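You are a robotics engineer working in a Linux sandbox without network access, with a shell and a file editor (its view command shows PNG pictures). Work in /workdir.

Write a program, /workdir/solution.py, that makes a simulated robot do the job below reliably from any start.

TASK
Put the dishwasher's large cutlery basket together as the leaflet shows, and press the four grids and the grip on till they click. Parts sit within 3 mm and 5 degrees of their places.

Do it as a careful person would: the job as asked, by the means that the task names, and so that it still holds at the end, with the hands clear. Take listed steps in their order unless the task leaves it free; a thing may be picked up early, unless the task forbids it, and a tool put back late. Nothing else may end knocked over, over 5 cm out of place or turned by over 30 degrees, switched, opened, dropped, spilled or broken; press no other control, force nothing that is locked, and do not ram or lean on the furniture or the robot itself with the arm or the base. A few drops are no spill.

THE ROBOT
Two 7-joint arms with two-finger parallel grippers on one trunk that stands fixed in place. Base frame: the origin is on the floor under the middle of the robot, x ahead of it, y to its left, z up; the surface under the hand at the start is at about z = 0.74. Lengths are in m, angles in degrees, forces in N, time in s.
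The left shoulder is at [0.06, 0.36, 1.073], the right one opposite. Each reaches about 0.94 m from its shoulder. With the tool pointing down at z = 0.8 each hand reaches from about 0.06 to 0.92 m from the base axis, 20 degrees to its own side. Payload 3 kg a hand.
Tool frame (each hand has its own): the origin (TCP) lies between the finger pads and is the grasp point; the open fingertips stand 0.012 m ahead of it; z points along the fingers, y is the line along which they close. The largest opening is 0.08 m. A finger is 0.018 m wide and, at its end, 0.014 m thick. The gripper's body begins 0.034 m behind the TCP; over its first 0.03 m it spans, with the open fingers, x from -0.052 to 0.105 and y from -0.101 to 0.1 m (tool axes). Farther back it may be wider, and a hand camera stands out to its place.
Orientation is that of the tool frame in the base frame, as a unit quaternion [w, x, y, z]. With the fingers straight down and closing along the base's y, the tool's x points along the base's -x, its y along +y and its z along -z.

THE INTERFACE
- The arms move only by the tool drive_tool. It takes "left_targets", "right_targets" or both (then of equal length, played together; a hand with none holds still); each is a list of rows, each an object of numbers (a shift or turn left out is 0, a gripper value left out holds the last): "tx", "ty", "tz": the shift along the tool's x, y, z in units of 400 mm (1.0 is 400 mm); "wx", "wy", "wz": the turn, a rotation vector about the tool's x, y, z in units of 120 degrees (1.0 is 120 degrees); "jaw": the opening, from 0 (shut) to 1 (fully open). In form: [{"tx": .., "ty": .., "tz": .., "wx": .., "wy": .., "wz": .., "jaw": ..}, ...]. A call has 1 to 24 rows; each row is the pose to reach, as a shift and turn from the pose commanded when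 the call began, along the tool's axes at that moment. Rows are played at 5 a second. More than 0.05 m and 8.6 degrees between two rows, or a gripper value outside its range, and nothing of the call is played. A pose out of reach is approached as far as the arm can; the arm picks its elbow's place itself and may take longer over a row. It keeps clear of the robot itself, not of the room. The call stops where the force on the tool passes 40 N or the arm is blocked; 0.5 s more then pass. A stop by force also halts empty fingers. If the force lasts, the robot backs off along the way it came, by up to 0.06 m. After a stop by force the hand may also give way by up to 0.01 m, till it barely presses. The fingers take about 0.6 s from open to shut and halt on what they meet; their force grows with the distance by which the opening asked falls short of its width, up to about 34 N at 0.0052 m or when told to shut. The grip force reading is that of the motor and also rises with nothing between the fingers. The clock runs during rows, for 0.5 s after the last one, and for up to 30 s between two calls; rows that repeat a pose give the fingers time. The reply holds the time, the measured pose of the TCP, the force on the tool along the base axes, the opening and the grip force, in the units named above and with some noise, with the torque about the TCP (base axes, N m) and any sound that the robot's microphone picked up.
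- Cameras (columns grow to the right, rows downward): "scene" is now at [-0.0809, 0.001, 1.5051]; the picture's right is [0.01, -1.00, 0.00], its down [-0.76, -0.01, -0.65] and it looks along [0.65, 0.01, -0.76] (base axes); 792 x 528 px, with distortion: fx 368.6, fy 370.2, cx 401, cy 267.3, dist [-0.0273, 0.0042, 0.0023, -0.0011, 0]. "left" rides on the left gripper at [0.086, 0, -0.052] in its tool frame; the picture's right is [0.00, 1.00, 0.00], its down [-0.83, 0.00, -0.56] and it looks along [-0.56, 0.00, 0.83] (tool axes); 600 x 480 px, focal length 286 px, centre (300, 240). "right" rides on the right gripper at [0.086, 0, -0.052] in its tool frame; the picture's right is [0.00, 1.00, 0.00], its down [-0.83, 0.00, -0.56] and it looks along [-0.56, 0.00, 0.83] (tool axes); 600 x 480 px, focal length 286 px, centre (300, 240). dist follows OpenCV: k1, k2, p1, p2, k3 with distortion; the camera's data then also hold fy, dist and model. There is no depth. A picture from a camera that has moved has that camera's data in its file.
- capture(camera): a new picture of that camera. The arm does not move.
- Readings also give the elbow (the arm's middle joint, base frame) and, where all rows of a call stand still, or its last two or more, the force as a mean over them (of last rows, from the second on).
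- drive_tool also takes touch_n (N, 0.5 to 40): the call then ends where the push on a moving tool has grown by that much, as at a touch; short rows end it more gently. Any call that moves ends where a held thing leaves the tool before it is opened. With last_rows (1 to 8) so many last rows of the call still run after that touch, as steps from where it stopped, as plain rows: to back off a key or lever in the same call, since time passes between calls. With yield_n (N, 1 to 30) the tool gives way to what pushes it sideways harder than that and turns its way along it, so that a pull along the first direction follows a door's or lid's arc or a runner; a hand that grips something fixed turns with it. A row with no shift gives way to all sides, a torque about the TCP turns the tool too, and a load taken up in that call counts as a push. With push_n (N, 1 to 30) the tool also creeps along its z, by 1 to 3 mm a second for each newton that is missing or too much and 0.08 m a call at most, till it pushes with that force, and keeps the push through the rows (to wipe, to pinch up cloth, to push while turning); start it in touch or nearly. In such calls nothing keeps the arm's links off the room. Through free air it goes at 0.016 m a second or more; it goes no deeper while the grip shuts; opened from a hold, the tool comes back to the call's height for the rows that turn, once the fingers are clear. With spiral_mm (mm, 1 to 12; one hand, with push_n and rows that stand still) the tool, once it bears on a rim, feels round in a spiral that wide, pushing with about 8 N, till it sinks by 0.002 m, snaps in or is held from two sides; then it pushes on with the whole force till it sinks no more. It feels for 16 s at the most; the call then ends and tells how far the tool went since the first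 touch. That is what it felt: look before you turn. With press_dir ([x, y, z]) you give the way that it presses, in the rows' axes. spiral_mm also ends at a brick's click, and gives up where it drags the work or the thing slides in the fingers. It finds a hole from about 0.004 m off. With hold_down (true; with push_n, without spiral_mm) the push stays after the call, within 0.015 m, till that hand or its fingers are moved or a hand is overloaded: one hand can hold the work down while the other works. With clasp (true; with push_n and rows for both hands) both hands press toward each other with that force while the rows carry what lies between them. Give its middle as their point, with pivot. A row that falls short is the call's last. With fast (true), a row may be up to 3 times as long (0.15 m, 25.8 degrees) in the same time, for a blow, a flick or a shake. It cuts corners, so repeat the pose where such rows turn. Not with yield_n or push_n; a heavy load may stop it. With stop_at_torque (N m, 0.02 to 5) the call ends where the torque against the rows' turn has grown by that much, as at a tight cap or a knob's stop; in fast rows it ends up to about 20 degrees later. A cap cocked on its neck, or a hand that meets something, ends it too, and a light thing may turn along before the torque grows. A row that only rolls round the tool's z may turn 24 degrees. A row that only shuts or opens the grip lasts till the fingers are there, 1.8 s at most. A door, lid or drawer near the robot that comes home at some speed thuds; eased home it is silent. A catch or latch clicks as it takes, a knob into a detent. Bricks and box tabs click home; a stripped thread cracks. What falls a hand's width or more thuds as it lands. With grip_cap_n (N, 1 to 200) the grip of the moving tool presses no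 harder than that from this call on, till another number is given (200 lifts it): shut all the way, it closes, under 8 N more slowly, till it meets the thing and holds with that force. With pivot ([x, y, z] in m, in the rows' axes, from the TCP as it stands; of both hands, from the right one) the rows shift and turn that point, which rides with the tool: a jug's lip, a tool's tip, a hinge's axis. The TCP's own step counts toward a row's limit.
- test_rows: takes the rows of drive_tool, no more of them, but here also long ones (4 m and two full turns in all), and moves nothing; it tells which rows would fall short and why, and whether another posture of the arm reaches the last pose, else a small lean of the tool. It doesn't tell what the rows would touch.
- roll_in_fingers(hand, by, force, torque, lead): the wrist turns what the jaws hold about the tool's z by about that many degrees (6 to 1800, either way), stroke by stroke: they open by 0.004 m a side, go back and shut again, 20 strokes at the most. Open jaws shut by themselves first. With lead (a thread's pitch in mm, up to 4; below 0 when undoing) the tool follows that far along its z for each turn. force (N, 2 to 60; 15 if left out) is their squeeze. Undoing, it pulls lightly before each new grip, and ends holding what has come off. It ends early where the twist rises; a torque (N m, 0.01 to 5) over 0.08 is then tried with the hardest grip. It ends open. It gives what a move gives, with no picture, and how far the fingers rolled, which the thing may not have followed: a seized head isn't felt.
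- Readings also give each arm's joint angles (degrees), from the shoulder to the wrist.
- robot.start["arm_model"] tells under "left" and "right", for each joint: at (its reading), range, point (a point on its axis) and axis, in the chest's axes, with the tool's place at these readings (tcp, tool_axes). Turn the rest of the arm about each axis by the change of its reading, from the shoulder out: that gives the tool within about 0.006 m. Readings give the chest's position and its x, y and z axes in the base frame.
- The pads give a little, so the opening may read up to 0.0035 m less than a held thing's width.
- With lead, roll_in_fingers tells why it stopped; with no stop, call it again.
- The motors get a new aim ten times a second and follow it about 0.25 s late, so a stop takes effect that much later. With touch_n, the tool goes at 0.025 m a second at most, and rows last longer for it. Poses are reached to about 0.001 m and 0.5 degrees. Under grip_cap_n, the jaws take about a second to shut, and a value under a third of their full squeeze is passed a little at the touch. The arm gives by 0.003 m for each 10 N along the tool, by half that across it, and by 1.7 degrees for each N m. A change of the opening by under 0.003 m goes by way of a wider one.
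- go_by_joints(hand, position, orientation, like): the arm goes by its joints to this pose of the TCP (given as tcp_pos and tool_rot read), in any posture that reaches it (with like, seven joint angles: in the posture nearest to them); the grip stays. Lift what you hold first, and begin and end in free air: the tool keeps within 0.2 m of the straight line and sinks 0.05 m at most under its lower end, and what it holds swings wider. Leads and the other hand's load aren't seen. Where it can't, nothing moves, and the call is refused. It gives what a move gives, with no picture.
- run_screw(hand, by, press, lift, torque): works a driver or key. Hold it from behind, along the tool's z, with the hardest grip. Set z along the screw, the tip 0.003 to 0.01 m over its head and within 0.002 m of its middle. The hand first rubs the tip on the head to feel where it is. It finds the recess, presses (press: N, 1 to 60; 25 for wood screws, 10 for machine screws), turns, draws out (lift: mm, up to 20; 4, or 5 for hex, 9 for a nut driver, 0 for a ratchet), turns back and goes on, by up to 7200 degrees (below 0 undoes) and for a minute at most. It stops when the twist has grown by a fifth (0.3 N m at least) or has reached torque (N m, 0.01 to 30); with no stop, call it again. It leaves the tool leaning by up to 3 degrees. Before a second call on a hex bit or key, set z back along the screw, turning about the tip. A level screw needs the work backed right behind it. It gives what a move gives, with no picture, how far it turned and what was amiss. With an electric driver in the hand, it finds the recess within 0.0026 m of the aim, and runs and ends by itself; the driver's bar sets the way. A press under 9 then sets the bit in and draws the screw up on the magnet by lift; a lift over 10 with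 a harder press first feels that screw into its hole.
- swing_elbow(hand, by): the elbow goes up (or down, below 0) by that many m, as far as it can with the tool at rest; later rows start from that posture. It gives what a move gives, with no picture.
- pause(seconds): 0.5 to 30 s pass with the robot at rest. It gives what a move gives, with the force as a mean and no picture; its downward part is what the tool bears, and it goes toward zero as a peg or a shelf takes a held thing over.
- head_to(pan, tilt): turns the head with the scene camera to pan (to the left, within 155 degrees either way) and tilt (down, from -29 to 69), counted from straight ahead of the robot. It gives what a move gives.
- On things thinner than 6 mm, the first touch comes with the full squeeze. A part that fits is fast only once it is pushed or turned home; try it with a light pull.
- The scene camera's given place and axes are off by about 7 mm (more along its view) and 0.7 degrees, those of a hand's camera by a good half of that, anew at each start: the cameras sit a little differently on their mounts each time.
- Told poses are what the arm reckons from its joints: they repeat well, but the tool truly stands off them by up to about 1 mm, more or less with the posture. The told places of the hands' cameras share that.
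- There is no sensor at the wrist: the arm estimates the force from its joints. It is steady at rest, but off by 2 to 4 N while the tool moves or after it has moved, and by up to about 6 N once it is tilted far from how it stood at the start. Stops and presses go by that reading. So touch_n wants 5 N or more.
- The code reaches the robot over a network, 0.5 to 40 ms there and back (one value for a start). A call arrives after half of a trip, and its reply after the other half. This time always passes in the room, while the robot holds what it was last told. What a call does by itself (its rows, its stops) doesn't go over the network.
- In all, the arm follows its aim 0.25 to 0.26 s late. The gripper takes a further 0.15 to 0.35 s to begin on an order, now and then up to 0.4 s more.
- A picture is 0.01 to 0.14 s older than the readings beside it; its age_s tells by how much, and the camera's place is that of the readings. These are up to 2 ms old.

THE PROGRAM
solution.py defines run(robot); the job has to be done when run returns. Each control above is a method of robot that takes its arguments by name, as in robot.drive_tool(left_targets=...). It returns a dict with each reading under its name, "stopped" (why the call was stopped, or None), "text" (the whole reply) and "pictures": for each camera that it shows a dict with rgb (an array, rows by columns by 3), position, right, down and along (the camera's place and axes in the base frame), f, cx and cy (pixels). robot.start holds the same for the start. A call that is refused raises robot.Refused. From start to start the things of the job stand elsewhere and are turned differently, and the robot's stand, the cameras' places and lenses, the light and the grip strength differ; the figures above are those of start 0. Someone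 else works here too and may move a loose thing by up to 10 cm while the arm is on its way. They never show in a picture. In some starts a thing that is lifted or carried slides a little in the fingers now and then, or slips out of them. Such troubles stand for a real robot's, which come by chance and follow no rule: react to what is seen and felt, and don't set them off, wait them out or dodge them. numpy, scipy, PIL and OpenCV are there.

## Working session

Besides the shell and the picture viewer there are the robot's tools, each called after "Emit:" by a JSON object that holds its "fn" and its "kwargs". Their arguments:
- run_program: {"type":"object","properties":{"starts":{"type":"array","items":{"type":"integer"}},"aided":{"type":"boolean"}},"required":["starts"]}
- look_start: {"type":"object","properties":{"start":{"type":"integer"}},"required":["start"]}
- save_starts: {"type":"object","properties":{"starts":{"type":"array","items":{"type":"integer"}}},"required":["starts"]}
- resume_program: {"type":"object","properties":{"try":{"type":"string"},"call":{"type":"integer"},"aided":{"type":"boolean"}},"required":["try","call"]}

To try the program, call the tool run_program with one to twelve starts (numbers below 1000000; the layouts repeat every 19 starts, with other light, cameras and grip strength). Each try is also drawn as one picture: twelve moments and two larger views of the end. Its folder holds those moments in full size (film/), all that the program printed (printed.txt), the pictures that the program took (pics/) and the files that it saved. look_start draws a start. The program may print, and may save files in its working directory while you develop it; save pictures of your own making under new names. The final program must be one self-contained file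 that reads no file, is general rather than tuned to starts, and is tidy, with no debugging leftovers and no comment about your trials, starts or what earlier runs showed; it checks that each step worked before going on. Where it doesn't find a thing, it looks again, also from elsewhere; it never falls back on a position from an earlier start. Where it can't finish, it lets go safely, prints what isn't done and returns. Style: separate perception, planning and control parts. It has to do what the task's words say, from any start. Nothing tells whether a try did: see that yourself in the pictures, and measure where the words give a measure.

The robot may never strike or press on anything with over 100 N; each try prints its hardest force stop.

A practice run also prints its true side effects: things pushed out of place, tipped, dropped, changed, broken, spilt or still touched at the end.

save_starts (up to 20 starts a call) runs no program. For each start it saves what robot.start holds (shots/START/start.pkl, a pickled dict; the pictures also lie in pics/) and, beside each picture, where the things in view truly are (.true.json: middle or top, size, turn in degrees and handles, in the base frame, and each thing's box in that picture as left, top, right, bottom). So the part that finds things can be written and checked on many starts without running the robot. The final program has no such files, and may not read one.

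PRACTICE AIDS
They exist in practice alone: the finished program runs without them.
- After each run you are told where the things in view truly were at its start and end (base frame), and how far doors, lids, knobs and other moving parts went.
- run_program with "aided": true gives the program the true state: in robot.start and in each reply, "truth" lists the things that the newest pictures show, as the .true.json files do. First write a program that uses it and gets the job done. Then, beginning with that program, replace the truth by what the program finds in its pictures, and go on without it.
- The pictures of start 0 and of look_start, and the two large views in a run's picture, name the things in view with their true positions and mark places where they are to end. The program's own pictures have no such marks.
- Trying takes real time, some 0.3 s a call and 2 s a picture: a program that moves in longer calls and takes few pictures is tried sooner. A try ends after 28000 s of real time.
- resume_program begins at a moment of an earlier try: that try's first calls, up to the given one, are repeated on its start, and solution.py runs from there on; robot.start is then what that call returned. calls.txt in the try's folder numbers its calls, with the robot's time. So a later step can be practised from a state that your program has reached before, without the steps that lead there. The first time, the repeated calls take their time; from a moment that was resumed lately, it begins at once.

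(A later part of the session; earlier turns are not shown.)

```bash
cd /workdir/dev; cat p0_head.py p1_shapes.py p3_scene.py
```

```text
"""Put the dishwasher's large cutlery basket together as its leaflet shows.

The handle wall goes in first, then the four dividers, the four grids and the grip. Things are found by fitting
models of their edges to the pictures of the hand cameras. Each part is measured again in the fingers, together with
the basket, and lowered into its seat by touch. A plate is then checked by sight, a grid or the grip by its click.

The file holds, in this order: geometry, the parts' models, perception, planning, control, and the job itself.
"""

import functools
import itertools

import cv2
import numpy as np
from scipy.ndimage import maximum_filter
from scipy.spatial import cKDTree
from scipy.spatial.transform import Rotation

MM = 0.001
DEG = np.pi / 180


# ======================================================================================
# Geometry: poses are 4 x 4 matrices, lengths in m, angles in degrees unless told otherwise
# ======================================================================================

def shift(x=0.0, y=0.0, z=0.0):
    pose = np.eye(4)
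    pose[:3, 3] = x, y, z
    return pose


def turn(axis, degrees):
    pose = np.eye(4)
    pose[:3, :3] = Rotation.from_euler(axis, degrees, degrees=True).as_matrix()
    return pose


def inverse(pose):
    return np.linalg.inv(pose)


def apply(pose, points):
    return np.asarray(points) @ pose[:3, :3].T + pose[:3, 3]


def from_vector(vector):
    """The pose for a shift and a rotation vector (radians)."""
    pose = shift(*vector[:3])
    pose[:3, :3] = Rotation.from_rotvec(vector[3:]).as_matrix()
    return pose


def to_vector(pose):
    return np.r_[pose[:3, 3], Rotation.from_matrix(pose[:3, :3]).as_rotvec()]


def apart(a, b):
    """Distance and angle between two poses."""
    vector = to_vector(inverse(a) @ b)
    return np.linalg.norm(vector[:3]), np.linalg.norm(vector[3:]) / DEG


def raised(pose, height):
    return shift(z=height) @ pose


def yaw_of(pose):
    return np.arctan2(pose[1, 0], pose[0, 0]) / DEG


def lean_of(pose):
    return np.arccos(np.clip(pose[2, 2], -1, 1)) / DEG


def spread(mm, degrees):
    """Standard deviations of a pose, along and about its own axes."""
    return np.r_[np.broadcast_to(mm, 3) * MM, np.broadcast_to(degrees, 3) * DEG]


# ======================================================================================
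# The parts. Sizes in mm; each frame has x along the part and z up
# ======================================================================================

class Shape:
    """A union of boxes, with points sampled along its convex edges."""

    def __init__(self, boxes=(), tone=None, spacing=4.0, plain=(), lowest=-np.inf, top=np.inf):
        """Boxes are (x0, x1, y0, y1, z0, z1); plain ones hide things but give no edge points.

        Edges count from the height `lowest` up, where they stand against the background; from the
        height `top` up they also count where they show by their shading alone.
        """
        self.boxes = np.sort(np.reshape(list(boxes) + list(plain), (-1, 3, 2)), axis=2).transpose(0, 2, 1) * MM
        self.bounds = np.array([self.boxes[:, 0].min(axis=0), self.boxes[:, 1].max(axis=0)])
        self.corners = np.array([corner for box in self.boxes for corner in itertools.product(*box.T)])
        self.tone = tone
        points, tangents, faces = [np.zeros((0, 3))], [np.zeros((0, 3))], [np.zeros((0, 2, 3))]
        for box, axis, i, j in itertools.product(self.boxes[:len(boxes)], range(3), (0, 1), (0, 1)):
            u, v = (axis + 1) % 3, (axis + 2) % 3
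            length = box[1, axis] - box[0, axis]
            count = max(1, round(length / (spacing * MM)))
            line = np.zeros((count, 3))
            line[:, axis] = box[0, axis] + (np.arange(count) + 0.5) * length / count
            line[:, u], line[:, v] = box[i, u], box[j, v]
            first, second, along = np.eye(3)[u] * (2 * i - 1), np.eye(3)[v] * (2 * j - 1), np.eye(3)[axis]
            line = line[line[:, 2] >= lowest * MM]
            for a, b, c in itertools.product((-1, 1), (-1, 1), (-6, 6)):
                if (a, b) != (-1, -1):
                    line = line[self.distance(line + 0.1 * MM * (a * first + b * second + c * along)) > 0]
            points.append(line)
            tangents.append(np.tile(along, (len(line), 1)))
            faces.append(np.tile([first, second], (len(line), 1, 1)))
        self.points, self.tangents, self.faces = map(np.concatenate, (points, tangents, faces))
        self.creases = self.points[:, 2] >= top * MM
        self.outward = self.faces.sum(axis=1)
        self.outward[self.creases & (self.outward[:, 2] > 0), 2] = 0

    def distance(self, points):
        """How far each point is from the shape; 0 inside it."""
        gaps = np.maximum(np.maximum(self.boxes[:, 0] - points[:, None], points[:, None] - self.boxes[:, 1]), 0)
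        return np.sqrt(np.min(np.sum(gaps ** 2, axis=2), axis=1))

    def skin(self, spacing):
        """Points all over the boxes' faces."""
        faces = []
        for low, high in self.boxes:
            ticks = [np.linspace(a, b, int(np.ceil((b - a) / spacing)) + 1) for a, b in zip(low, high)]
            block = np.stack(np.meshgrid(*ticks), axis=-1).reshape(-1, 3)
            faces.append(block[np.any((block == low) | (block == high), axis=1)])
        return np.concatenate(faces)


def bars(low, high, windows, border, bar=3.0):
    """Spans of the frame and the bars of a row of equal windows."""
    first, last = np.broadcast_to(border, 2)
    pitch = (high - low - first - last + bar) / windows
    inner = [low + first + k * pitch for k in range(1, windows)]
    return [(low, low + first)] + [(end - bar, end) for end in inner] + [(high - last, high)]


def lattice(xs, ys, zs):
    """Boxes of a panel with windows, from its bars' spans along each axis (one span: its thickness)."""
    spans = [xs, ys, zs]
    whole = [(each[0][0], each[-1][1]) for each in spans]
    return [sum(whole[:axis] + [span] + whole[axis + 1:], ())
            for axis in range(3) if len(spans[axis]) > 1 for span in spans[axis]]


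def mirrored(boxes):
    """The boxes with their mirror images in x and in y."""
    images = {tuple(np.sort(np.reshape(box, (3, 2)) * [[x], [y], [1]]).ravel())
              for box in boxes for x in (1, -1) for y in (1, -1)}
    return sorted(images)


class Kind:
    """A sort of thing: its detailed shape, a plain hull to search and to steer by, and how it is fitted.

    A picture has to bear out `least` of its edge points for it to count as found. `widths` are what the fingers
    close on, along its y and, where they can, its x, and `tips` is the height on it that they reach down to. `depth`
    is how far it travels from its first touch to its seat.
    """

    def __init__(self, name, shape, hull, least, tips=0.0, widths=(), depth=0.0, clicks=False):
        self.name, self.shape, self.hull, self.least, self.clicks = name, shape, hull, least, clicks
        self.tips, self.widths, self.depth = tips * MM, np.multiply(widths, MM), depth * MM
        self.sure = 0.7 if shape.tone == "orange" else 0.45     # the share of its edges that a picture must bear out
        self.middle = hull.bounds.mean(axis=0)
        self.skin = hull.skin(8 * MM)

    def resting(self, attitude=np.eye(4), height=0.0):
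        """Its pose when it rests in an attitude at a height above the table, with its middle over the origin."""
        pose = attitude @ shift(*-self.middle)
        return raised(pose, TABLE + height - apply(pose, self.shape.corners)[:, 2].min())


def make_basket():
    rows = bars(0, 92, 4, (9, 6.8), 2.6)
    side = lattice(bars(-112, 112, 24, 6.1, 2.6), [(61, 64)], rows)
    end = lattice([(109, 112)], bars(-61, 61, 13, 5.8, 2.6), rows)
    floor = [(-109, 109, -61, 61, 0, 4)]
    ribs = [(31.7, 35, 56, 61, 4, 91.9), (39, 42.3, 56, 61, 4, 91.9), (104, 109, 2.5, 5.8, 4, 91.9)]
    shape = Shape(mirrored(side + end), "dark", 5, floor + mirrored(ribs), lowest=20, top=91)
    return Kind("basket", shape, Shape([(-112, 112, -64, 64, 0, 92)], "dark", 9), 250)


def make_wall():
    panel = lattice(bars(-108.5, 108.5, 23, 6, 2.8), [(-2, 2)], bars(0, 88, 4, 6, 2.8))
    handle = [(24.5, 31.5, -2.4, 2.4, 88, 118), (-31.5, 31.5, -2.4, 2.4, 118, 128)]
    ribs = [(31.7, 35, -7, 7, 0, 87.9), (39, 42.3, -7, 7, 0, 87.9)]
    shape = Shape(panel + mirrored(handle), "dark", 4, mirrored(ribs), top=87)
    hull = Shape([(-108.5, 108.5, -2, 2, 0, 88)] + mirrored(handle), "dark", 8)
    return Kind("handle wall", shape, hull, 180, tips=112, widths=[4], depth=88)


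def make_divider():
    panel = lattice(bars(-29.1, 29.1, 5, 6.2, 3.4), [(-1.55, 1.55)], bars(0, 88, 4, (5.5, 6.2), 3.4))
    hull = Shape([(-29.1, 29.1, -1.5, 1.5, 0, 88)], "white", 5)
    return Kind("divider", Shape(panel, "white", 3, top=0), hull, 90, tips=72, widths=[3], depth=88)


def make_grid(places=((0, 0, 0),), spacing=2.5, underside=False):
    """One grid, or several that lie side by side. The edges of its plate's top count, or those underneath as well."""
    def placed(boxes):
        return [np.repeat(place, 2) + box for place in places for box in boxes]

    plate = lattice(bars(-37, 37, 4, 5, 3.1), bars(-30.5, 30.5, 4, 5, 3.1), [(8, 11)])
    fin = [(-15, 15, -2.5, 2.5, 11, 25)]
    skirts = mirrored([(31.5, 34, -12, 12, 0, 8), (-15.5, 15.5, 25.5, 28, 0, 8)])
    face = places[0][2] + 10.9
    shape = Shape(placed(plate), "orange", spacing, placed(fin + skirts), lowest=face - 3 * underside, top=face)
    hull = Shape(placed([(-37, 37, -30.5, 30.5, 8, 11)]), "orange", 5, placed(fin + [(-32, 32, -26, 26, 0, 8)]))
    return Kind("grid", shape, hull, 60, tips=14, widths=[5, 30], depth=8, clicks=True)


def make_grip():
    block = [(-36.3, 36.3, -7, 7, 0, 16)]
    shape, hull = Shape(block, "orange", 1.5), Shape(block, "orange", 3)
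    return Kind("grip", shape, hull, 50, tips=4.5, widths=[14, 72.6], depth=10, clicks=True)


def make_leaflet():
    """Its board, which leans back; the frame's z runs up along it."""
    board = [(-210, 210, 0, 2, 0, 301)]
    return Kind("leaflet", Shape(board, "white", 8), Shape(board, "white", 15), 40)


BASKET, WALL, DIVIDER, GRID, GRIP, LEAFLET = (
    make() for make in (make_basket, make_wall, make_divider, make_grid, make_grip, make_leaflet))
WHOLE_GRID = make_grid(underside=True)      # for one that lies on its back, or shows only its outline in the shade

TABLE = 0.74
TRAY_FLOOR = 4 * MM
TALLEST = 0.14              # nothing but the leaflet stands higher above the table
LEAFLET_LEAN = turn("x", -30)
# The slotted posts that a plate stands in on its tray, in the plate's frame
POSTS = {WALL: Shape(plain=mirrored([(61, 89, -6, 6, 0, 24)])), DIVIDER: Shape(plain=[(-14, 14, -6, 6, 0, 24)])}
# How a part may come to rest after a fall: flat, propped up by something, leaning against it, or on its back
FALLEN_PLATE = [turn("y", roll) @ turn("x", pitch)
                for pitch, roll in ((90, 0), (75, 0), (90, 15), (60, 0), (75, 15), (75, -15), (40, 0), (20, 0))]
FALLEN = {WALL: FALLEN_PLATE,
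          DIVIDER: FALLEN_PLATE + [turn("x", lean) @ turn("y", 90) for lean in (15, 35, 55)],
          GRID: [turn(axis, roll) for axis in "xy" for roll in (25, 65, 110, 152)],
          GRIP: [turn("x", 90)]}
# How it may come to rest on the basket's rim or handle, and how high above the table
ON_BASKET = {WALL: [(turn("x", 90), 0.092)],
             DIVIDER: [(turn("x", pitch), 0.092) for pitch in (90, 65)],
             GRID: [(turn("x", roll), 0.086) for roll in (0, 180)],
             GRIP: [(np.eye(4), 0.092), (np.eye(4), 0.122)]}

# The leaflet's steps: each part with its seat in the basket's frame
STEPS = [(WALL, shift(z=4 * MM)),
         *[(DIVIDER, shift(x * 37 * MM, y * 31.5 * MM, 4 * MM) @ turn("z", 90)) for x in (-1, 1) for y in (-1, 1)],
         *[(GRID, shift(x * 73.8 * MM, y * 31.5 * MM, 84 * MM)) for x in (-1, 1) for y in (-1, 1)],
         (GRIP, shift(z=122 * MM))]

# The hand in the tool's frame
CAMERA = shift(0.0866, 0, -0.052) @ turn("y", -34.18) @ turn("z", 90)
PALM = Shape(plain=[(-32, 32, -103, 103, -105, -35), (-52, 60, -30, 30, -120, -55), (60, 108, -22, 22, -90, -32),
                    (-65, 65, -65, 65, -300, -120)])
KNUCKLES = Shape(plain=[(-34, 34, -103, 103, -60, -33)])      # what the hand's own camera sees of the palm
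WIDE = 0.08


@functools.lru_cache(maxsize=None)
def landmarks(steps):
    """What sits on the basket so exactly after some steps that it can be measured by it: the grids, as one thing."""
    places = [seat[:3, 3] / MM for kind, seat in STEPS[:steps] if kind is GRID]
    return [make_grid(places, 4)] if places else []


@functools.lru_cache(maxsize=64)
def fingers(gap):
    """The two fingers in the tool's frame, a little larger than they are."""
    inner = gap / MM / 2 - 1.5
    boxes = [(-11, 11, inner, inner + 18, -14, 13), (-14, 14, inner + 4, inner + 30, -45, -14)]
    return Shape(plain=mirrored(boxes))



# --------------------------------------------------------------------------------------
# The scene: what is known about the things on the table, and how pictures change it
# --------------------------------------------------------------------------------------

CELLS = np.array([(x, y) for x in np.arange(0.35, 1.0, 0.1) for y in np.arange(-0.7, 0.75, 0.1)])
STANDING = spread((4, 4, 1), (0.2, 0.2, 3))
MOUNTING = spread(4, 0.6)
OWN_ARM = spread(0.5, 0.07)
OTHER_ARM = spread(1.5, 0.25)
OFF_MIDDLE = np.array([-1.25, 0, 1.25]) * MM    # where a held part may seem to lie between the pads


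class Thing:
    def __init__(self, kind, pose, tried=()):
        self.kind, self.pose = kind, pose
        self.tried = list(tried)        # the hands and grasps that have been tried on it

    def body(self, sigma=None):
        return Body(self.kind.shape, Estimate(self.pose, sigma))

    @property
    def middle(self):
        return apply(self.pose, self.kind.middle)

    @property
    def fallen(self):
        return self.kind in FALLEN and lean_of(self.pose) > (45 if self.kind.clicks else 8)

    @property
    def on_basket(self):
        return self.middle[2] > TABLE + 0.085

    @property
    def model(self):
        """The kind whose edges are looked for."""
        return WHOLE_GRID if self.kind is GRID and self.fallen else self.kind

    def off_colour(self, picture):
        """Is it not an orange thing, and yet orange in a picture?"""
        orange = is_orange(colours_at(picture, apply(self.pose, self.kind.skin)))
        return not self.kind.clicks and orange.sum() > 0.3 * len(orange)

    def distance(self, point):
        return self.kind.hull.distance(apply(inverse(self.pose), [point]))[0]

    def overlaps(self, other):
        """Is it so near to another thing that it must be a mere likeness of that?"""
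        if self.on_basket and other.kind not in (self.kind, LEAFLET):
            return False
        alike = self.kind.shape.tone == other.kind.shape.tone or other.kind is LEAFLET
        margin = 0.008 if self.kind is other.kind is GRID else 0.025 if alike else 0.002
        return min(self.distance(other.middle), other.distance(self.middle)) < margin


def both_ways(pose):
    return [pose, pose @ turn("z", 180)]


def least_turned(poses, reference):
    return min(poses, key=lambda pose: apart(pose, reference)[1])


def levelled(pose):
    return shift(pose[0, 3], pose[1, 3], TABLE) @ turn("z", yaw_of(pose))


def looseness(thing):
    """How far a thing may differ from the way in which it was taken to rest."""
    if thing.kind is BASKET:
        return spread((5, 5, 3), (0.5, 0.5, 3))
    if thing.fallen:
        return spread(5, 6)
    return spread((5, 5, 3), 6 if thing.kind.clicks else (1.5, 1.5, 3))


def depths(picture):
    """The heights above their true ones at which things may seem to stand in a picture."""
    return np.arange(-9, 10, 3) * MM if picture.mount.error is None else (0,)


class Scene:
    def __init__(self):
        self.basket = self.leaflet = None
        self.loose = []         # parts that are still to be fitted
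        self.fitted = []        # (kind, seat) of those in the basket
        self.dropped = set()    # the kinds of part that may lie about anyhow
        self.posts = np.zeros((1, 3))       # points on the posts from which plates have been taken

    def known(self, kind):
        return [part for part in self.loose if part.kind is kind]

    def missing(self, kind):
        """How many parts of a kind are neither fitted nor known to be loose."""
        return [each for each, _ in STEPS[len(self.fitted):]].count(kind) - len(self.known(kind))

    def goals(self, seat):
        return both_ways(self.basket.pose @ seat)

    def contents(self):
        return [Thing(kind, self.basket.pose @ seat) for kind, seat in self.fitted] if self.basket else []

    def things(self, *without):
        everything = [self.basket, self.leaflet, *self.loose, *self.contents()]
        return [thing for thing in everything if thing is not None and thing not in without]

    def screens(self, *without):
        """Bodies that only hide what is behind them."""
        return [thing.body() for thing in self.things(*without)]

    @property
    def landmarks(self):
        return landmarks(len(self.fitted))

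    def surroundings(self):
        """Screens for all but the basket and the landmarks on it."""
        return [thing.body() for thing in self.things(self.basket) if thing.kind is not GRID or thing in self.loose]

    def hulls(self, target=None):
        """Plain bodies for the large things that block the view, but for one that holds the target."""
        return [Body(thing.kind.hull, Estimate(thing.pose)) for thing in (self.leaflet, self.basket)
                if thing and (target is None or thing.distance(target) > 0)]

    def cloud(self, *without):
        """Points all over the things, for the hands to keep away from."""
        return np.concatenate([apply(thing.pose, thing.kind.skin) for thing in self.things(*without)] + [self.posts])

    def take_away(self, part):
        self.loose.remove(part)
        if part.kind in POSTS and not part.fallen:
            self.posts = np.r_[self.posts, apply(part.pose, POSTS[part.kind].skin(6 * MM))]

    def take_stock(self, picture, kind):
        """Note the missing parts of a kind that a picture shows."""
        self.loose += self.detect(picture, kind)[:self.missing(kind)]

    def detect(self, picture, kind):
        """Things of a kind that a picture seems to show and that aren't known yet, the likeliest first."""
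        known, screens = self.things(), self.screens()
        guesses = [Thing(kind, pose) for pose in distinct(self._candidates(picture, kind), 4 * MM, 4)]
        bodies = [fitted_from([picture], guess.model, start, looseness(guess), screens) for guess in guesses
                  if not guess.off_colour(picture) and not any(map(guess.overlaps, known))
                  for start in likely_poses(picture, guess.model, guess.pose, screens, 7.5 * MM, 4,
                                            upright_at(guess.pose), depths(picture))[:1]]
        bodies.sort(key=lambda body: -body.merit)
        found = []
        for body in bodies:
            thing = Thing(kind, body.pose)
            if (body.support > kind.sure and body.count > kind.least and body.merit > 0.3 * bodies[0].merit
                    and not any(map(thing.overlaps, known + found))):
                found.append(thing)
        return found

    def _candidates(self, picture, kind):
        """Rough poses at which a picture may show a kind of thing: as it is laid out, or also as it may land."""
        hulls, floor, dropped = self.hulls(), TRAY_FLOOR / 2, kind in self.dropped
        half_turn, whole_turn = np.arange(0, 180, 5), np.arange(0, 360, 6)
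        if kind is LEAFLET:
            cells = [cell for cell in CELLS if cell[0] > 0.7 and abs(cell[1]) < 0.4]
            rest = shift(z=TABLE + floor) @ LEAFLET_LEAN
            return search(picture, kind, rest, cells, np.arange(-114, -65, 3), 0.05, 6, hulls, "white")
        ways = [(np.eye(4), floor, half_turn, 3 if kind in (WALL, BASKET) else 10)]
        if dropped:
            ways += [(attitude, floor, whole_turn, 3) for attitude in FALLEN[kind]]
            ways += [(attitude, height, whole_turn, 3) for attitude, height in ON_BASKET[kind]]
        distances = np.linalg.norm(np.c_[CELLS, np.full(len(CELLS), TABLE)] - picture.pose[:3, 3], axis=1)
        cells, poses = CELLS[distances < (0.55 if dropped else 0.8)], []
        for attitude, height, yaws, count in ways:
            rest = kind.resting(attitude, height)
            level = apply(rest, kind.middle)[2]
            spots = orange_spots(picture, level) if kind.clicks else busy_cells(picture, cells, level, hulls)
            spots = [spot for spot in spots if height == floor or self.basket.distance((*spot, TABLE)) < 0.04]
            for tone in ["orange"] if kind.clicks else [kind.hull.tone, "busy"]:
                poses += search(picture, kind, rest, spots, yaws, 0.025 if kind.clicks else 0.05, count, hulls, tone)
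        return poses

    def confirm(self, part, pictures):
        """Measure a loose part in close pictures, or in the first alone if they disagree. Tells whether it is there."""
        for count in range(len(pictures), 0, -1):
            body = track(pictures[:count], part.model, part.pose, looseness(part), self.screens(part))
            if (body.weakest > 0.5 * part.kind.sure and body.support > part.kind.sure and body.count > 60
                    and not Thing(part.kind, body.pose).off_colour(pictures[0])):
                part.pose = body.pose
                return True
        return False

    def find_slot(self, grip, pictures):
        """Settle which way up a grip lies: by its slot, or else by its sides, which differ a little in width."""
        middle = shift(*GRIP.middle)
        poses = [grip.pose @ middle @ turn("x", roll) @ inverse(middle) for roll in (0, 90, 180, 270)]
        bodies = [track(pictures, GRIP, pose, spread(5, (1.5, 6, 6)), self.screens(grip)) for pose in poses]
        grip.pose = max(bodies, key=lambda body: (slot_shows(pictures, body.pose), body.merit)).pose

    def measure_basket(self, picture, hidden_by=(), anywhere=False):
        """The basket's pose in one picture, near where it was or also anywhere; None if it isn't seen.

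        One that has been moved is taken to have kept the order of its ends.
        """
        def fitted_near(pose):
            self.basket = Thing(BASKET, least_turned(both_ways(pose), last.pose) if last else pose)
            return track([picture], BASKET, self.basket.pose, looseness(self.basket),
                         [*self.surroundings(), *hidden_by], heights=depths(picture), riders=self.landmarks)

        last = self.basket
        bodies = [fitted_near(last.pose)] if last else []
        if anywhere and not any(body.support > 0.7 for body in bodies):
            self.basket = None
            roughs = [levelled(pose) for pose in self._candidates(picture, BASKET)
                      if not last or apart(pose, last.pose)[0] < 0.2]
            to_beat = 1.2 * bodies[0].merit if last else 0
            bodies += [body for body in map(fitted_near, distinct(roughs, 0.015, 6))
                       if body.support > 0.55 and body.count > BASKET.least and body.merit >= to_beat]
        body = max(bodies, key=lambda each: each.merit, default=None)
        if body is None or body.support < 0.5 or body.count < 100:
            self.basket = last
            return None
        self.basket = Thing(BASKET, levelled(body.pose))
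        return body.pose

    def measure_leaflet(self, pictures):
        """Place the leaflet, which the hands must not brush, as well as these pictures allow."""
        sigma = spread((8, 8, 3), (0.5, 0.5, 3))
        starts = [self.leaflet] if self.leaflet else self.detect(pictures[0], LEAFLET)[:1]
        for start in starts:
            body = track(pictures, LEAFLET, start.pose, sigma, self.screens(self.leaflet))
            self.leaflet = Thing(LEAFLET, body.pose if body.support > 0.4 else start.pose)

    def calibrate(self, mount, pictures):
        """Find how a hand's camera truly sits, from its pictures of the basket. Tells whether they agree."""
        seen = [self.measure_basket(picture, anywhere=picture is pictures[0]) for picture in pictures]
        usable = [(picture, pose) for picture, pose in zip(pictures, seen) if pose is not None]
        if len(usable) < 3:
            return False
        for picture, pose in usable:
            picture.shift_view(pose, self.basket.pose)
            picture.sway.sigma = OWN_ARM
        basket, mount.sigma = self.basket.body(spread((10, 10, 0.5), (0.05, 0.05, 5))), MOUNTING
        fit([picture for picture, _ in usable], [basket, *self.surroundings()], (2, 2, 2, 1.5))
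        sways = [np.abs(to_vector(picture.sway.pose)) for picture, _ in usable]
        mount.sigma = None
        for picture in pictures:
            picture.sway = Estimate(np.eye(4))
        if basket.weakest < 0.45 or np.any(sways > 4 * OWN_ARM):
            mount.pose, mount.error = mount.prior, None
            return False
        self.basket.pose = levelled(basket.pose)
        return True

    def _align(self, pictures, hidden_by):
        """Fit the basket to the working hand's picture (the first) and to the other's, whose arm errs otherwise."""
        seen = [self.measure_basket(picture, hidden_by, picture is pictures[-1]) for picture in reversed(pictures)]
        if all(pose is None for pose in seen):
            return None
        if len(seen) == 2 and seen[0] is not None:
            if np.any(np.greater(apart(seen[0], self.basket.pose), (0.007, 2.5))):
                return None
            pictures[1].shift_view(seen[0], self.basket.pose)
        basket = self.basket.body(STANDING)
        for picture in pictures[1:]:
            picture.sway.sigma = OTHER_ARM
        fit(pictures, [basket, *basket.carrying(self.landmarks), *self.surroundings(), *hidden_by])
        for picture in pictures:
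            picture.sway.sigma = None
        self.basket.pose = levelled(basket.pose)
        return basket

    def gauge(self, pictures, part, tool):
        """Measure a held part and the basket together, as the working arm sees them.

        Returns the basket's pose; None if it isn't where it was, or the part isn't seen.
        """
        def tracked(swing):
            start = tool @ turn("y", swing) @ inverse(tool) @ part.pose
            return track(pictures, WHOLE_GRID if part.kind is GRID else part.kind, start, in_fingers(tool, start),
                         self.screens(), tool @ turn("x", 90), OFF_MIDDLE)

        basket = self._align(pictures, [part.body()])
        if basket is None:
            return None
        held = tracked(0)
        if held.support < 0.6 and not part.kind.clicks:     # a plate may have swung far round between the pads
            held = max(held, tracked(35), tracked(-35), key=lambda body: body.merit)
        held.estimate.prior = squeezed(tool, held.pose)
        for picture in pictures[1:]:
            picture.sway.sigma = OTHER_ARM
        fit(pictures, [basket, held, *basket.carrying(self.landmarks), *self.surroundings()], (3, 2, 2, 1.5))
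        if min(basket.support, held.support) < 0.4 or min(basket.count, held.count) < 50:
            return None
        part.pose, self.basket.pose = held.pose, levelled(basket.pose)
        return basket.pose

    def offset_from_seat(self, pictures, kind, seat):
        """How a part sits, counted from its seat; None if it isn't seen there."""
        basket = self._align(pictures, [Thing(kind, self.basket.pose @ seat).body()])
        if basket is None:
            return None
        bodies = [fitted_from(pictures, kind, raised(basket.pose @ seat, height), spread((1, 1, 2), 1), self.screens())
                  for height in (0, 0.005, 0.01, 0.016, 0.022, 0.03, 0.04)]
        part = max(bodies, key=lambda body: body.support * (1.1 if body is bodies[0] else 1.0))
        if part.support < 0.4 or part.count < 25:
            return None
        return inverse(basket.pose @ seat) @ part.pose


def pinched_axis(tool, pose):
    """Which of a part's axes the fingers close along."""
    return np.argmax(np.abs(pose[:3, :3].T @ tool[:3, 1]))


def in_fingers(tool, pose):
    """How far a held part may differ from its last known pose: it shifts and turns between the pads."""
    pinched = np.arange(3) == pinched_axis(tool, pose)
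    return spread(np.where(pinched, 1, 3), np.where(pinched, 3, 1))


def squeezed(tool, pose):
    """The nearest pose that the fingers allow a part: square to the pads and midway between them."""
    local = inverse(tool) @ pose
    normal = local[:3, pinched_axis(tool, pose)]
    square = from_vector(np.r_[0, 0, 0, np.cross(normal, (0, np.sign(normal[1]), 0))]) @ local
    square[1, 3] = 0
    return tool @ square
```

```bash
cd /workdir/dev; cat p6_job.py
```

```text
# ======================================================================================
# The job
# ======================================================================================

# Places on the table to look at when searching, with the yaw to look from
SURVEY = [(0.66, 0.0, 20), (0.64, 0.1, -10), (0.66, -0.38, 0), (0.66, 0.4, 0),
          (0.5, -0.2, 40), (0.5, 0.2, -40), (0.8, -0.3, -20), (0.8, 0.35, 20),
          (0.5, -0.5, -30), (0.5, 0.5, 30), (0.75, -0.02, 35), (0.75, 0.05, -35), (0.85, -0.47, 0), (0.85, 0.5, 0)]
NUDGES = np.array([(0, 0), (0, 0), (2.5, 0), (-2.5, 0), (0, 2), (0, -2)]) * MM      # for a part that won't go in
TRIES = 12


class Job:
    def __init__(self, robot):
        self.robot = robot
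        self.hands = {side: Hand(robot, side) for side in SIDES}
        self.scene = Scene()
        self.searched = []      # the places looked at since the last part was fitted
        self.astray = None      # a part that has just got lost, where it last was
        self.leads = []         # the places to look at for the one that got lost last

    def run(self):
        try:
            self.persist(self.get_ready)
            for kind, seat in STEPS:
                self.persist(self.fit_part, kind, seat)
            print("The basket is put together.")
        except (Trouble, self.robot.Refused) as trouble:
            missing = [kind.name for kind, _ in STEPS[len(self.scene.fitted):]]
            print(f"Not fitted: {', '.join(missing)} ({trouble}).")
        self.clear_away()

    def persist(self, step, *arguments):
        for left in reversed(range(TRIES)):
            try:
                return step(*arguments)
            except Trouble as trouble:
                if not left or isinstance(trouble, Stuck):
                    raise
                if isinstance(trouble, Lost):
                    self.astray = trouble.part
                print(f"Trying again: {trouble}.")

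    # ---------------------------------------------------------------- moving

    def other(self, hand):
        return self.hands[opposite(hand.side)]

    def gets_through(self, hand, poses):
        balls = self.other(hand).balls()
        enough = min(ARM_GAP, arm_gap(hand.side, [hand.pose], balls) - 0.01)
        return arm_gap(hand.side, poses, balls) > enough and hand.can_follow(poses)

    def find_way(self, hand, goal, tries=7):
        ways = routes(hand.side, hand.pose, goal, self.scene.cloud(), hand.gap, hand.hang)
        return next((poses for poses in itertools.islice(ways, tries) if self.gets_through(hand, poses)), None)

    def park(self, hand):
        rest = rest_pose(hand.side, hand.load is not None)
        if apart(hand.pose, rest)[0] > 0.02:
            way = self.find_way(hand, rest)
            hand.drive(way or between(hand.side, hand.pose, raised(hand.pose, max(1.1 - hand.pose[2, 3], 0.01))))
        if apart(hand.pose, rest)[0] > 0.02 and not hand.unwind(rest):
            raise Trouble(f"the {hand.side} arm can't get back to rest")
        if hand.twisted and not hand.unwind(rest):
            ahead = rest @ shift(x=-0.2)        # with the upper arm upright, the shoulder can turn round on the spot
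            hand.move(ahead)
            hand.unwind(ahead)
            hand.move(rest)

    def make_room(self, hand, goal):
        """Send the other hand away if it stands in the straight way to a goal."""
        if not self.gets_through(hand, between(hand.side, hand.pose, goal)):
            self.park(self.other(hand))

    def reach(self, hand, goal, gap=None):
        """Take a hand over the things to a pose; the other one makes room if it is empty. Tells whether it went."""
        other = self.other(hand)
        poses = self.find_way(hand, goal, 7 if other.load else 2)
        if not poses and not other.load:
            self.park(other)
            poses = self.find_way(hand, goal)
        if not poses and hand.twisted:
            self.park(hand)
            poses = self.find_way(hand, goal)
        if poses:
            hand.follow(poses, gap)
        return bool(poses)

    def travel(self, hand, goal, gap=None):
        if not self.reach(hand, goal, gap):
            self.park(hand)
            if not self.reach(hand, goal, gap):
                raise Trouble(f"the {hand.side} hand finds no way")

    def clear_away(self):
        for hand in self.hands.values():
            try:
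                if hand.load:
                    self.set_aside(hand)
                self.park(hand)
            except Trouble as trouble:
                print(f"The {hand.side} hand isn't cleared away: {trouble}.")

    # ---------------------------------------------------------------- looking

    def picture(self, hand):
        return hand.picture(self.other(hand))

    def look(self, hand, target, distance, yaws, pitch, balls=None):
        """A picture of a point from near the wished view; None if the hand can't get to any."""
        if balls is None and self.other(hand).load:
            balls = self.other(hand).balls()
        for view in itertools.islice(viewpoints(hand.side, target, distance, yaws, pitch, self.scene, balls), 6):
            there = np.all(np.less(apart(view, hand.pose), (0.015, 4))) and hand.gap > WIDE - 0.005
            if there or self.reach(hand, view, WIDE):
                return self.picture(hand)
        return None

    def look_around(self, hand, target):
        """Pictures of a point from afar and from three sides, in which it shows at different places."""
        ahead, outward = bearing(hand.side, target), 0.12 * SIDES[hand.side]
        views = [(0.4, ahead, 10, outward), (0.27, ahead - 70, 0, 0.08), (0.27, ahead, 30, 0),
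                 (0.27, ahead + 70, 0, -0.08)]
        for distance, yaw, pitch, aside in views:
            yield self.look(hand, target + apply(turn("z", yaw), [0, aside, 0]), distance, [yaw], pitch)

    def look_at(self, place, distance, yaws, pitch):
        """A picture of a point by the hand on whose side the first of the views lies, if that hand is free."""
        hand = self.hands["left" if place[1] > 0.25 * np.sin(yaws[0] * DEG) else "right"]
        return self.look(self.other(hand) if hand.load else hand, place, distance, yaws, pitch)

    def tour(self, spots, distance, pitch):
        """Pictures of spots on the table, one after another; those that have been looked at come last."""
        for x, y, yaw in sorted(spots, key=self.searched.count):
            self.searched.append((x, y, yaw))
            picture = self.look_at(np.array([x, y, TABLE + 0.03]), distance, [yaw], pitch)
            if picture:
                yield picture

    def survey(self, near):
        """Pictures of the whole table, beginning near a point."""
        return self.tour(sorted(SURVEY, key=lambda spot: np.linalg.norm(np.subtract(spot[:2], near[:2]))), 0.46, 10)

    def find_basket(self):
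        """Search for the basket. Returns the picture that shows it."""
        for picture in self.survey(self.scene.basket.middle if self.scene.basket else SURVEY[0]):
            if self.scene.measure_basket(picture, anywhere=True) is not None:
                return picture
        raise Trouble("the basket isn't to be seen")

    def get_ready(self):
        """Find the basket and the leaflet, and learn from the basket how each hand's camera sits."""
        for hand in self.hands.values():
            self.park(hand)
        self.scene.leaflet = self.scene.basket = None
        from_head = Picture(self.robot.capture(camera="scene")["pictures"]["scene"], Estimate(np.eye(4)))
        self.scene.measure_leaflet([from_head])
        overviews = [self.find_basket()]
        for hand in (self.hands["right"], self.hands["left"]):
            pictures = [picture for picture in self.look_around(hand, self.scene.basket.middle) if picture]
            if not self.scene.calibrate(hand.mount, pictures):
                raise Trouble(f"the {hand.side} camera's views of the basket don't agree")
            overviews.append(pictures[0])
        self.scene.measure_leaflet(overviews)

    def find(self, kind):
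        """The loose parts of a kind. Where none is known they are searched for, in the end also as fallen ones."""
        scene, near = self.scene, (0.66, -0.3 if kind.clicks else 0.4)
        if not scene.known(kind) and kind not in scene.dropped:
            for count, picture in enumerate(self.survey(near)):
                scene.take_stock(picture, kind)
                if not scene.missing(kind) or (scene.known(kind) and count):
                    break
        if not scene.known(kind):
            self.hunt(kind, itertools.chain(self.survey(near), self.tour(self.leads, 0.3, 10)))
        if not scene.known(kind):
            raise Stuck(f"no {kind.name} is to be seen")
        return scene.known(kind)

    def hunt(self, kind, pictures):
        """Search pictures till they show a part that may lie anyhow, and a look from elsewhere bears that out."""
        scene = self.scene
        scene.dropped.add(kind)
        for picture in pictures:
            scene.measure_basket(picture)
            for part in scene.detect(picture, kind)[:2]:
                sight = part.middle - picture.pose[:3, 3]
                second = self.look_at(part.middle, 0.26, np.arctan2(sight[1], sight[0]) / DEG + np.array([45, -45]), 5)
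                if second and scene.confirm(part, [second, picture]):
                    scene.loose.append(part)
                    return

    def trace(self, part):
        """Look for a part near the place where it has got lost."""
        self.leads = places_to_look(part.middle, self.scene.basket.pose)
        self.hunt(part.kind, self.tour(self.leads, 0.36, 0))

    def check(self, part, pictures):
        """Measure a loose part afresh. If it has gone, it is forgotten, and searched for in the newest picture."""
        if self.scene.confirm(part, pictures):
            return
        self.scene.loose.remove(part)
        if part.kind in self.scene.dropped:
            raise Lost(f"a {part.kind.name} isn't where it was", part)
        self.scene.take_stock(pictures[0], part.kind)
        raise Trouble(f"a {part.kind.name} isn't where it was")

    def examine(self, grip):
        """Look at both sides of a grip that has fallen, to learn which way up it lies."""
        pictures = [self.look_at(grip.middle, 0.2, [yaw_of(grip.pose) + side], 10) for side in (90, -90)]
        if any(pictures):
            self.scene.find_slot(grip, [picture for picture in pictures if picture])

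    def inspect(self, hand, part, yaws):
        """Check a loose part from near by. Returns the pictures taken."""
        picture = self.look(hand, part.middle, 0.26, yaws, 5)
        if picture:
            self.check(part, [picture])
        return [picture] if picture else []

    def watch(self, hand, goal, kind, attempt=0):
        """Pictures of the work at a seat: the working hand's own, and the other hand's, from anew at each attempt."""
        balls = hand.balls(raised(goal @ hand.hold, kind.depth), goal @ hand.hold)
        angle = (60, 40, 75)[attempt % 3] if kind is DIVIDER else (50, 70, 30)[attempt % 3]
        yaws = yaw_of(goal) + np.array([angle, 180 - angle, -angle, angle - 180])
        aside = self.look(self.other(hand), raised(goal, kind.depth + 0.02)[:3, 3], 0.34, yaws, 25, balls)
        return [picture for picture in (self.picture(hand), aside) if picture]

    # ---------------------------------------------------------------- fetching

    def fetch(self, kind, seat):
        """Pick up a part for a seat: one that has landed on the basket, else the handiest. Returns the hand."""
        parts, goals = self.find(kind), self.scene.goals(seat)
        if kind is GRIP and kind in self.scene.dropped:
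            self.examine(parts[0])
        effort, part = min(((plan_transfer(part, goals, self.scene.cloud(part))[0], part) for part in parts),
                           key=lambda option: (not option[1].on_basket, option[0]))
        cloud = self.scene.cloud(part)
        stops = plan_righting(part, cloud) if kind.clicks and part.fallen else None
        if stops:
            part = self.put_down(self.pick(part, stops, SIDES, lying_grasps(part)), stops)
            self.scene.loose.remove(part)
            raise Lost(f"the {kind.name} had to be turned over", part)
        stops = plan_relay(part, goals, cloud) if kind.clicks and effort > 45 else None
        if stops:
            return self.pick(self.put_down(self.pick(part, stops), stops), goals)
        if effort < np.inf or not (kind.clicks or part.fallen):
            return self.pick(part, goals)
        effort, giver, pose = (np.inf, None, None) if kind.clicks else plan_handover(part, goals, cloud)
        if effort < np.inf:
            part.pose = pose
            return self.pick(part, meeting_poses(giver), [giver], face_grasps(kind))
        shove = plan_shove(part, self.scene)
        if shove:
            self.shove(*shove)
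            self.scene.loose.remove(part)
            raise Lost(f"the basket had to be slid away from under the {kind.name}", part)
        self.drag(part)
        raise Trouble(f"the {kind.name} had to be dragged into the open")

    def pick(self, part, goals, sides=SIDES, grasps=None):
        """Look at a part from aside and from above, take it and lift it. Returns the hand."""
        def plan(sides):
            _, side, grasp = plan_transfer(part, goals, self.scene.cloud(part), sides, grasps)
            if grasp is None:
                self.scene.loose.remove(part)
                raise Trouble(f"no grasp takes the {part.kind.name} to its place")
            return self.hands[side], grasp

        hand, grasp = plan(sides)
        yaw = heading(hand.side, part.pose @ grasp.approach)[0]
        aside = self.inspect(hand, part, [yaw - 50, yaw + 50])
        hand, grasp = plan([hand.side])
        part.tried.append((hand.side, grasp))
        self.travel(hand, raised(part.pose @ grasp.approach, LOOK_HEIGHT), WIDE)
        self.check(part, [self.picture(hand), *aside])
        goal = part.pose @ grasp.approach
        self.make_room(hand, goal)
        hand.move(raised(goal, 0.045), grasp.opening)
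        if hand.lower(goal, 0.04, 0, 0.005) > grasp.leeway or not hand.take(part, grasp):
            hand.rise(LOOK_HEIGHT)
            raise Trouble(f"the fingers didn't get hold of the {part.kind.name}")
        self.scene.take_away(part)
        hand.rise(0.04)
        return hand

    def drag(self, part):
        """Put the shut fingers on a part and slide it away from what it lies next to."""
        plan = plan_drag(part, self.scene.cloud(part))
        if plan is None:
            self.scene.loose.remove(part)
            raise Trouble(f"the {part.kind.name} can't be got at")
        hand, start, end = self.hands[plan[0]], *plan[1:]
        self.travel(hand, raised(start, LOOK_HEIGHT), 0)
        self.make_room(hand, end)
        pressed = hand.lower(start, 0.03, -0.016, 0.003, force=6) - 1.5 * MM
        hand.drive(between(hand.side, raised(start, pressed), raised(end, pressed), 0.01))
        part.pose = shift(*(hand.pose - start)[:2, 3]) @ part.pose
        hand.rise(LOOK_HEIGHT)
        self.inspect(hand, part, [bearing(hand.side, part.middle)])

    def shove(self, side, start, end):
        """Take the basket by its rim and slide it a little way."""
        hand = self.hands[side]
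        self.travel(hand, raised(start, LOOK_HEIGHT), 0.023)
        self.make_room(hand, end)
        if hand.lower(start, 0.025, 0, 0.005) < 3 * MM:
            hand.grip(0)
            hand.drive(between(side, hand.pose, end, 0.005), touch_n=10)
            hand.grip(0.023)
            self.scene.basket.pose = shift(*(hand.pose - start)[:2, 3]) @ self.scene.basket.pose
        hand.rise(LOOK_HEIGHT)

    def hand_over(self, giver, seat):
        """Pass a plate that is held by its face to the other hand, which takes it by its top. Returns that hand."""
        taker, kind, cloud = self.other(giver), giver.load, self.scene.cloud()
        self.park(taker)
        meeting = plan_setting(giver.side, kind, giver.hold, meeting_poses(giver.side), cloud)[1]
        self.travel(giver, meeting @ giver.hold)
        part = giver.part
        grasp = plan_transfer(part, self.scene.goals(seat), cloud, [taker.side])[2]
        if grasp is None:
            raise Stuck(f"the {taker.side} hand can't take the {kind.name} on to its seat")
        goal = part.pose @ grasp.hold
        near, far = goal @ shift(z=-0.04), goal @ shift(z=-0.12)
        self.travel(taker, far, grasp.opening + 0.01)
        taker.move(near)
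        if not (taker.drive(between(taker.side, near, goal, 0.005), touch_n=8) and taker.take(part, grasp)):
            taker.move(far)
            raise Trouble(f"the {taker.side} hand didn't get hold of the {kind.name}")
        giver.release()
        giver.move(giver.pose @ shift(z=-0.1))
        return taker

    def put_down(self, hand, places):
        """Set the held part on the table, at the handiest of some poses."""
        goal = plan_setting(hand.side, hand.load, hand.hold, places, self.scene.cloud())[1] @ hand.hold
        self.travel(hand, raised(goal, 0.03))
        hand.lower(goal, 0.02, -0.012, 0.003, force=6)
        part = hand.part
        hand.release()
        self.scene.loose.append(part)
        hand.rise(LOOK_HEIGHT)
        return part

    def set_aside(self, hand):
        attitudes = [turn("x", 90), turn("x", -90)] if hand.holds_by_face else [np.eye(4)]
        self.put_down(hand, [place @ turn("z", yaw) @ hand.load.resting(attitude) for attitude in attitudes
                             for place in free_places(self.scene.cloud()) for yaw in range(0, 360, 90)])

    # ---------------------------------------------------------------- fitting

    def fit_part(self, kind, seat):
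        if self.astray:
            part, self.astray = self.astray, None
            if self.scene.missing(kind):
                self.trace(part)
        hand = next((hand for hand in self.hands.values() if hand.load), None) or self.fetch(kind, seat)
        if hand.holds_by_face:
            hand = self.hand_over(hand, seat)
        try:
            goal, slipped = self.insert(hand, seat), False
        except Lost as loss:        # unless it had clicked by then, or is a plate that may have dropped into its seat
            goal, slipped = least_turned(self.scene.goals(seat), loss.part.pose), True
            if not (hand.clicked if kind.clicks else np.linalg.norm((goal - loss.part.pose)[:2, 3]) < 0.02):
                raise
        hand.release()
        self.persist(hand.move, raised(hand.pose, 0.06))
        if not kind.clicks and not self.persist(self.see_home, hand, kind, seat, goal, slipped):
            raise Lost(f"the {kind.name} isn't in its seat", Thing(kind, goal))
        self.scene.fitted.append((kind, seat))
        self.searched.clear()

    def line_up(self, hand, seat, attempt):
        """Hold the part over its seat and measure both. Returns the part's goal and the height of its release."""
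        kind, low = hand.load, attempt > 0
        for failures in range(4):
            effort, goal, release = plan_setting(hand.side, kind, hand.hold, self.scene.goals(seat), self.scene.cloud())
            if effort == np.inf:
                if kind.clicks:
                    self.set_aside(hand)
                raise Trouble(f"the {hand.side} hand can't take the {kind.name} to its seat")
            height = kind.depth + 0.015 if low else CRUISE - goal[2, 3]
            if low:
                hand.move(raised(goal @ hand.hold, height))
            else:
                self.travel(hand, raised(goal @ hand.hold, height))
            pictures, part = self.watch(hand, goal, kind, attempt + failures // 2), hand.part
            basket = self.scene.gauge(pictures, part, hand.pose)
            if basket is None:
                low = False
                self.find_basket()
                continue
            hand.hold = inverse(part.pose) @ hand.pose
            goal = least_turned(both_ways(basket @ seat), goal)
            if np.all(np.less(apart(raised(goal, height), part.pose), (0.006, 3))):
                return goal, release
        raise Trouble(f"the {kind.name} can't be lined up with its seat")

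    def insert(self, hand, seat):
        """Bring the held part into its seat. Returns the seat's pose."""
        kind = hand.load
        for attempt, nudge in enumerate(NUDGES * (0.6 if kind.clicks else 1.0)):
            goal, release = self.line_up(hand, seat, attempt)
            tool, above = goal @ shift(*nudge) @ hand.hold, kind.depth + 0.008
            self.make_room(hand, raised(tool, release))
            if (hand.lower(tool, hand.height_over(tool), above, 0.005) < above + 0.003
                    and (kind is not WALL or self.start_wall(hand, tool, goal)) and self.enter(hand, tool, release)):
                return goal
            hand.rise(max(above + 0.007 - hand.height_over(tool), 0.01))
        raise Trouble(f"the {kind.name} doesn't go in")

    def start_wall(self, hand, tool, goal):
        """Set the wall just into its grooves. Tells whether both ends went in.

        That has to be seen: an end that catches on the rim swings the wall in the fingers before the hand feels it.
        """
        barely = WALL.depth - 0.01
        if hand.lower(tool, hand.height_over(tool), barely, 0.004) > barely + 0.002:
            return False
        part = hand.part
        if self.scene.gauge(self.watch(hand, goal, WALL), part, hand.pose) is not None:
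            hand.hold = inverse(part.pose) @ hand.pose
        return lean_of(part.pose) < 1.5

    @staticmethod
    def enter(hand, tool, release):
        """Lower the held part, feeling its way. Tells whether it got to its seat, and clicked if it should."""
        kind = hand.load
        height = hand.lower(tool, hand.height_over(tool), release or -0.004, 0.002 if kind.clicks else 0.005)
        if kind.clicks and not hand.clicked and height < 4 * MM:
            hand.lower(tool, height, height - 0.009, 0.002, force=20)
        return hand.clicked if kind.clicks else height < release + 2.5 * MM

    def see_home(self, hand, kind, seat, goal, slipped):
        """Does a plate sit in its seat? One that stands proud is pushed down, and one that slipped is felt for."""
        top = raised(goal @ hand.hold, kind.hull.bounds[1, 2] - kind.tips)
        for attempt in range(3):
            offset = self.scene.offset_from_seat(self.watch(hand, goal, kind, attempt), kind, seat)
            if not slipped and offset is not None and np.all(np.less(apart(np.eye(4), offset), (2.5 * MM, 3))):
                return True
            self.travel(hand, raised(top, LOOK_HEIGHT), 0)
            height = hand.lower(top, LOOK_HEIGHT, -0.006, 0.004, force=10)
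            hand.move(raised(top, LOOK_HEIGHT))
            if abs(height) < 2 * MM and (offset is None or np.all(np.less(apart(np.eye(4), offset), (4 * MM, 4)))):
                return True
        if offset is not None and height > 0:
            self.scene.loose.append(Thing(kind, self.scene.basket.pose @ seat @ offset))
        return False


def run(robot):
    Job(robot).run()
```

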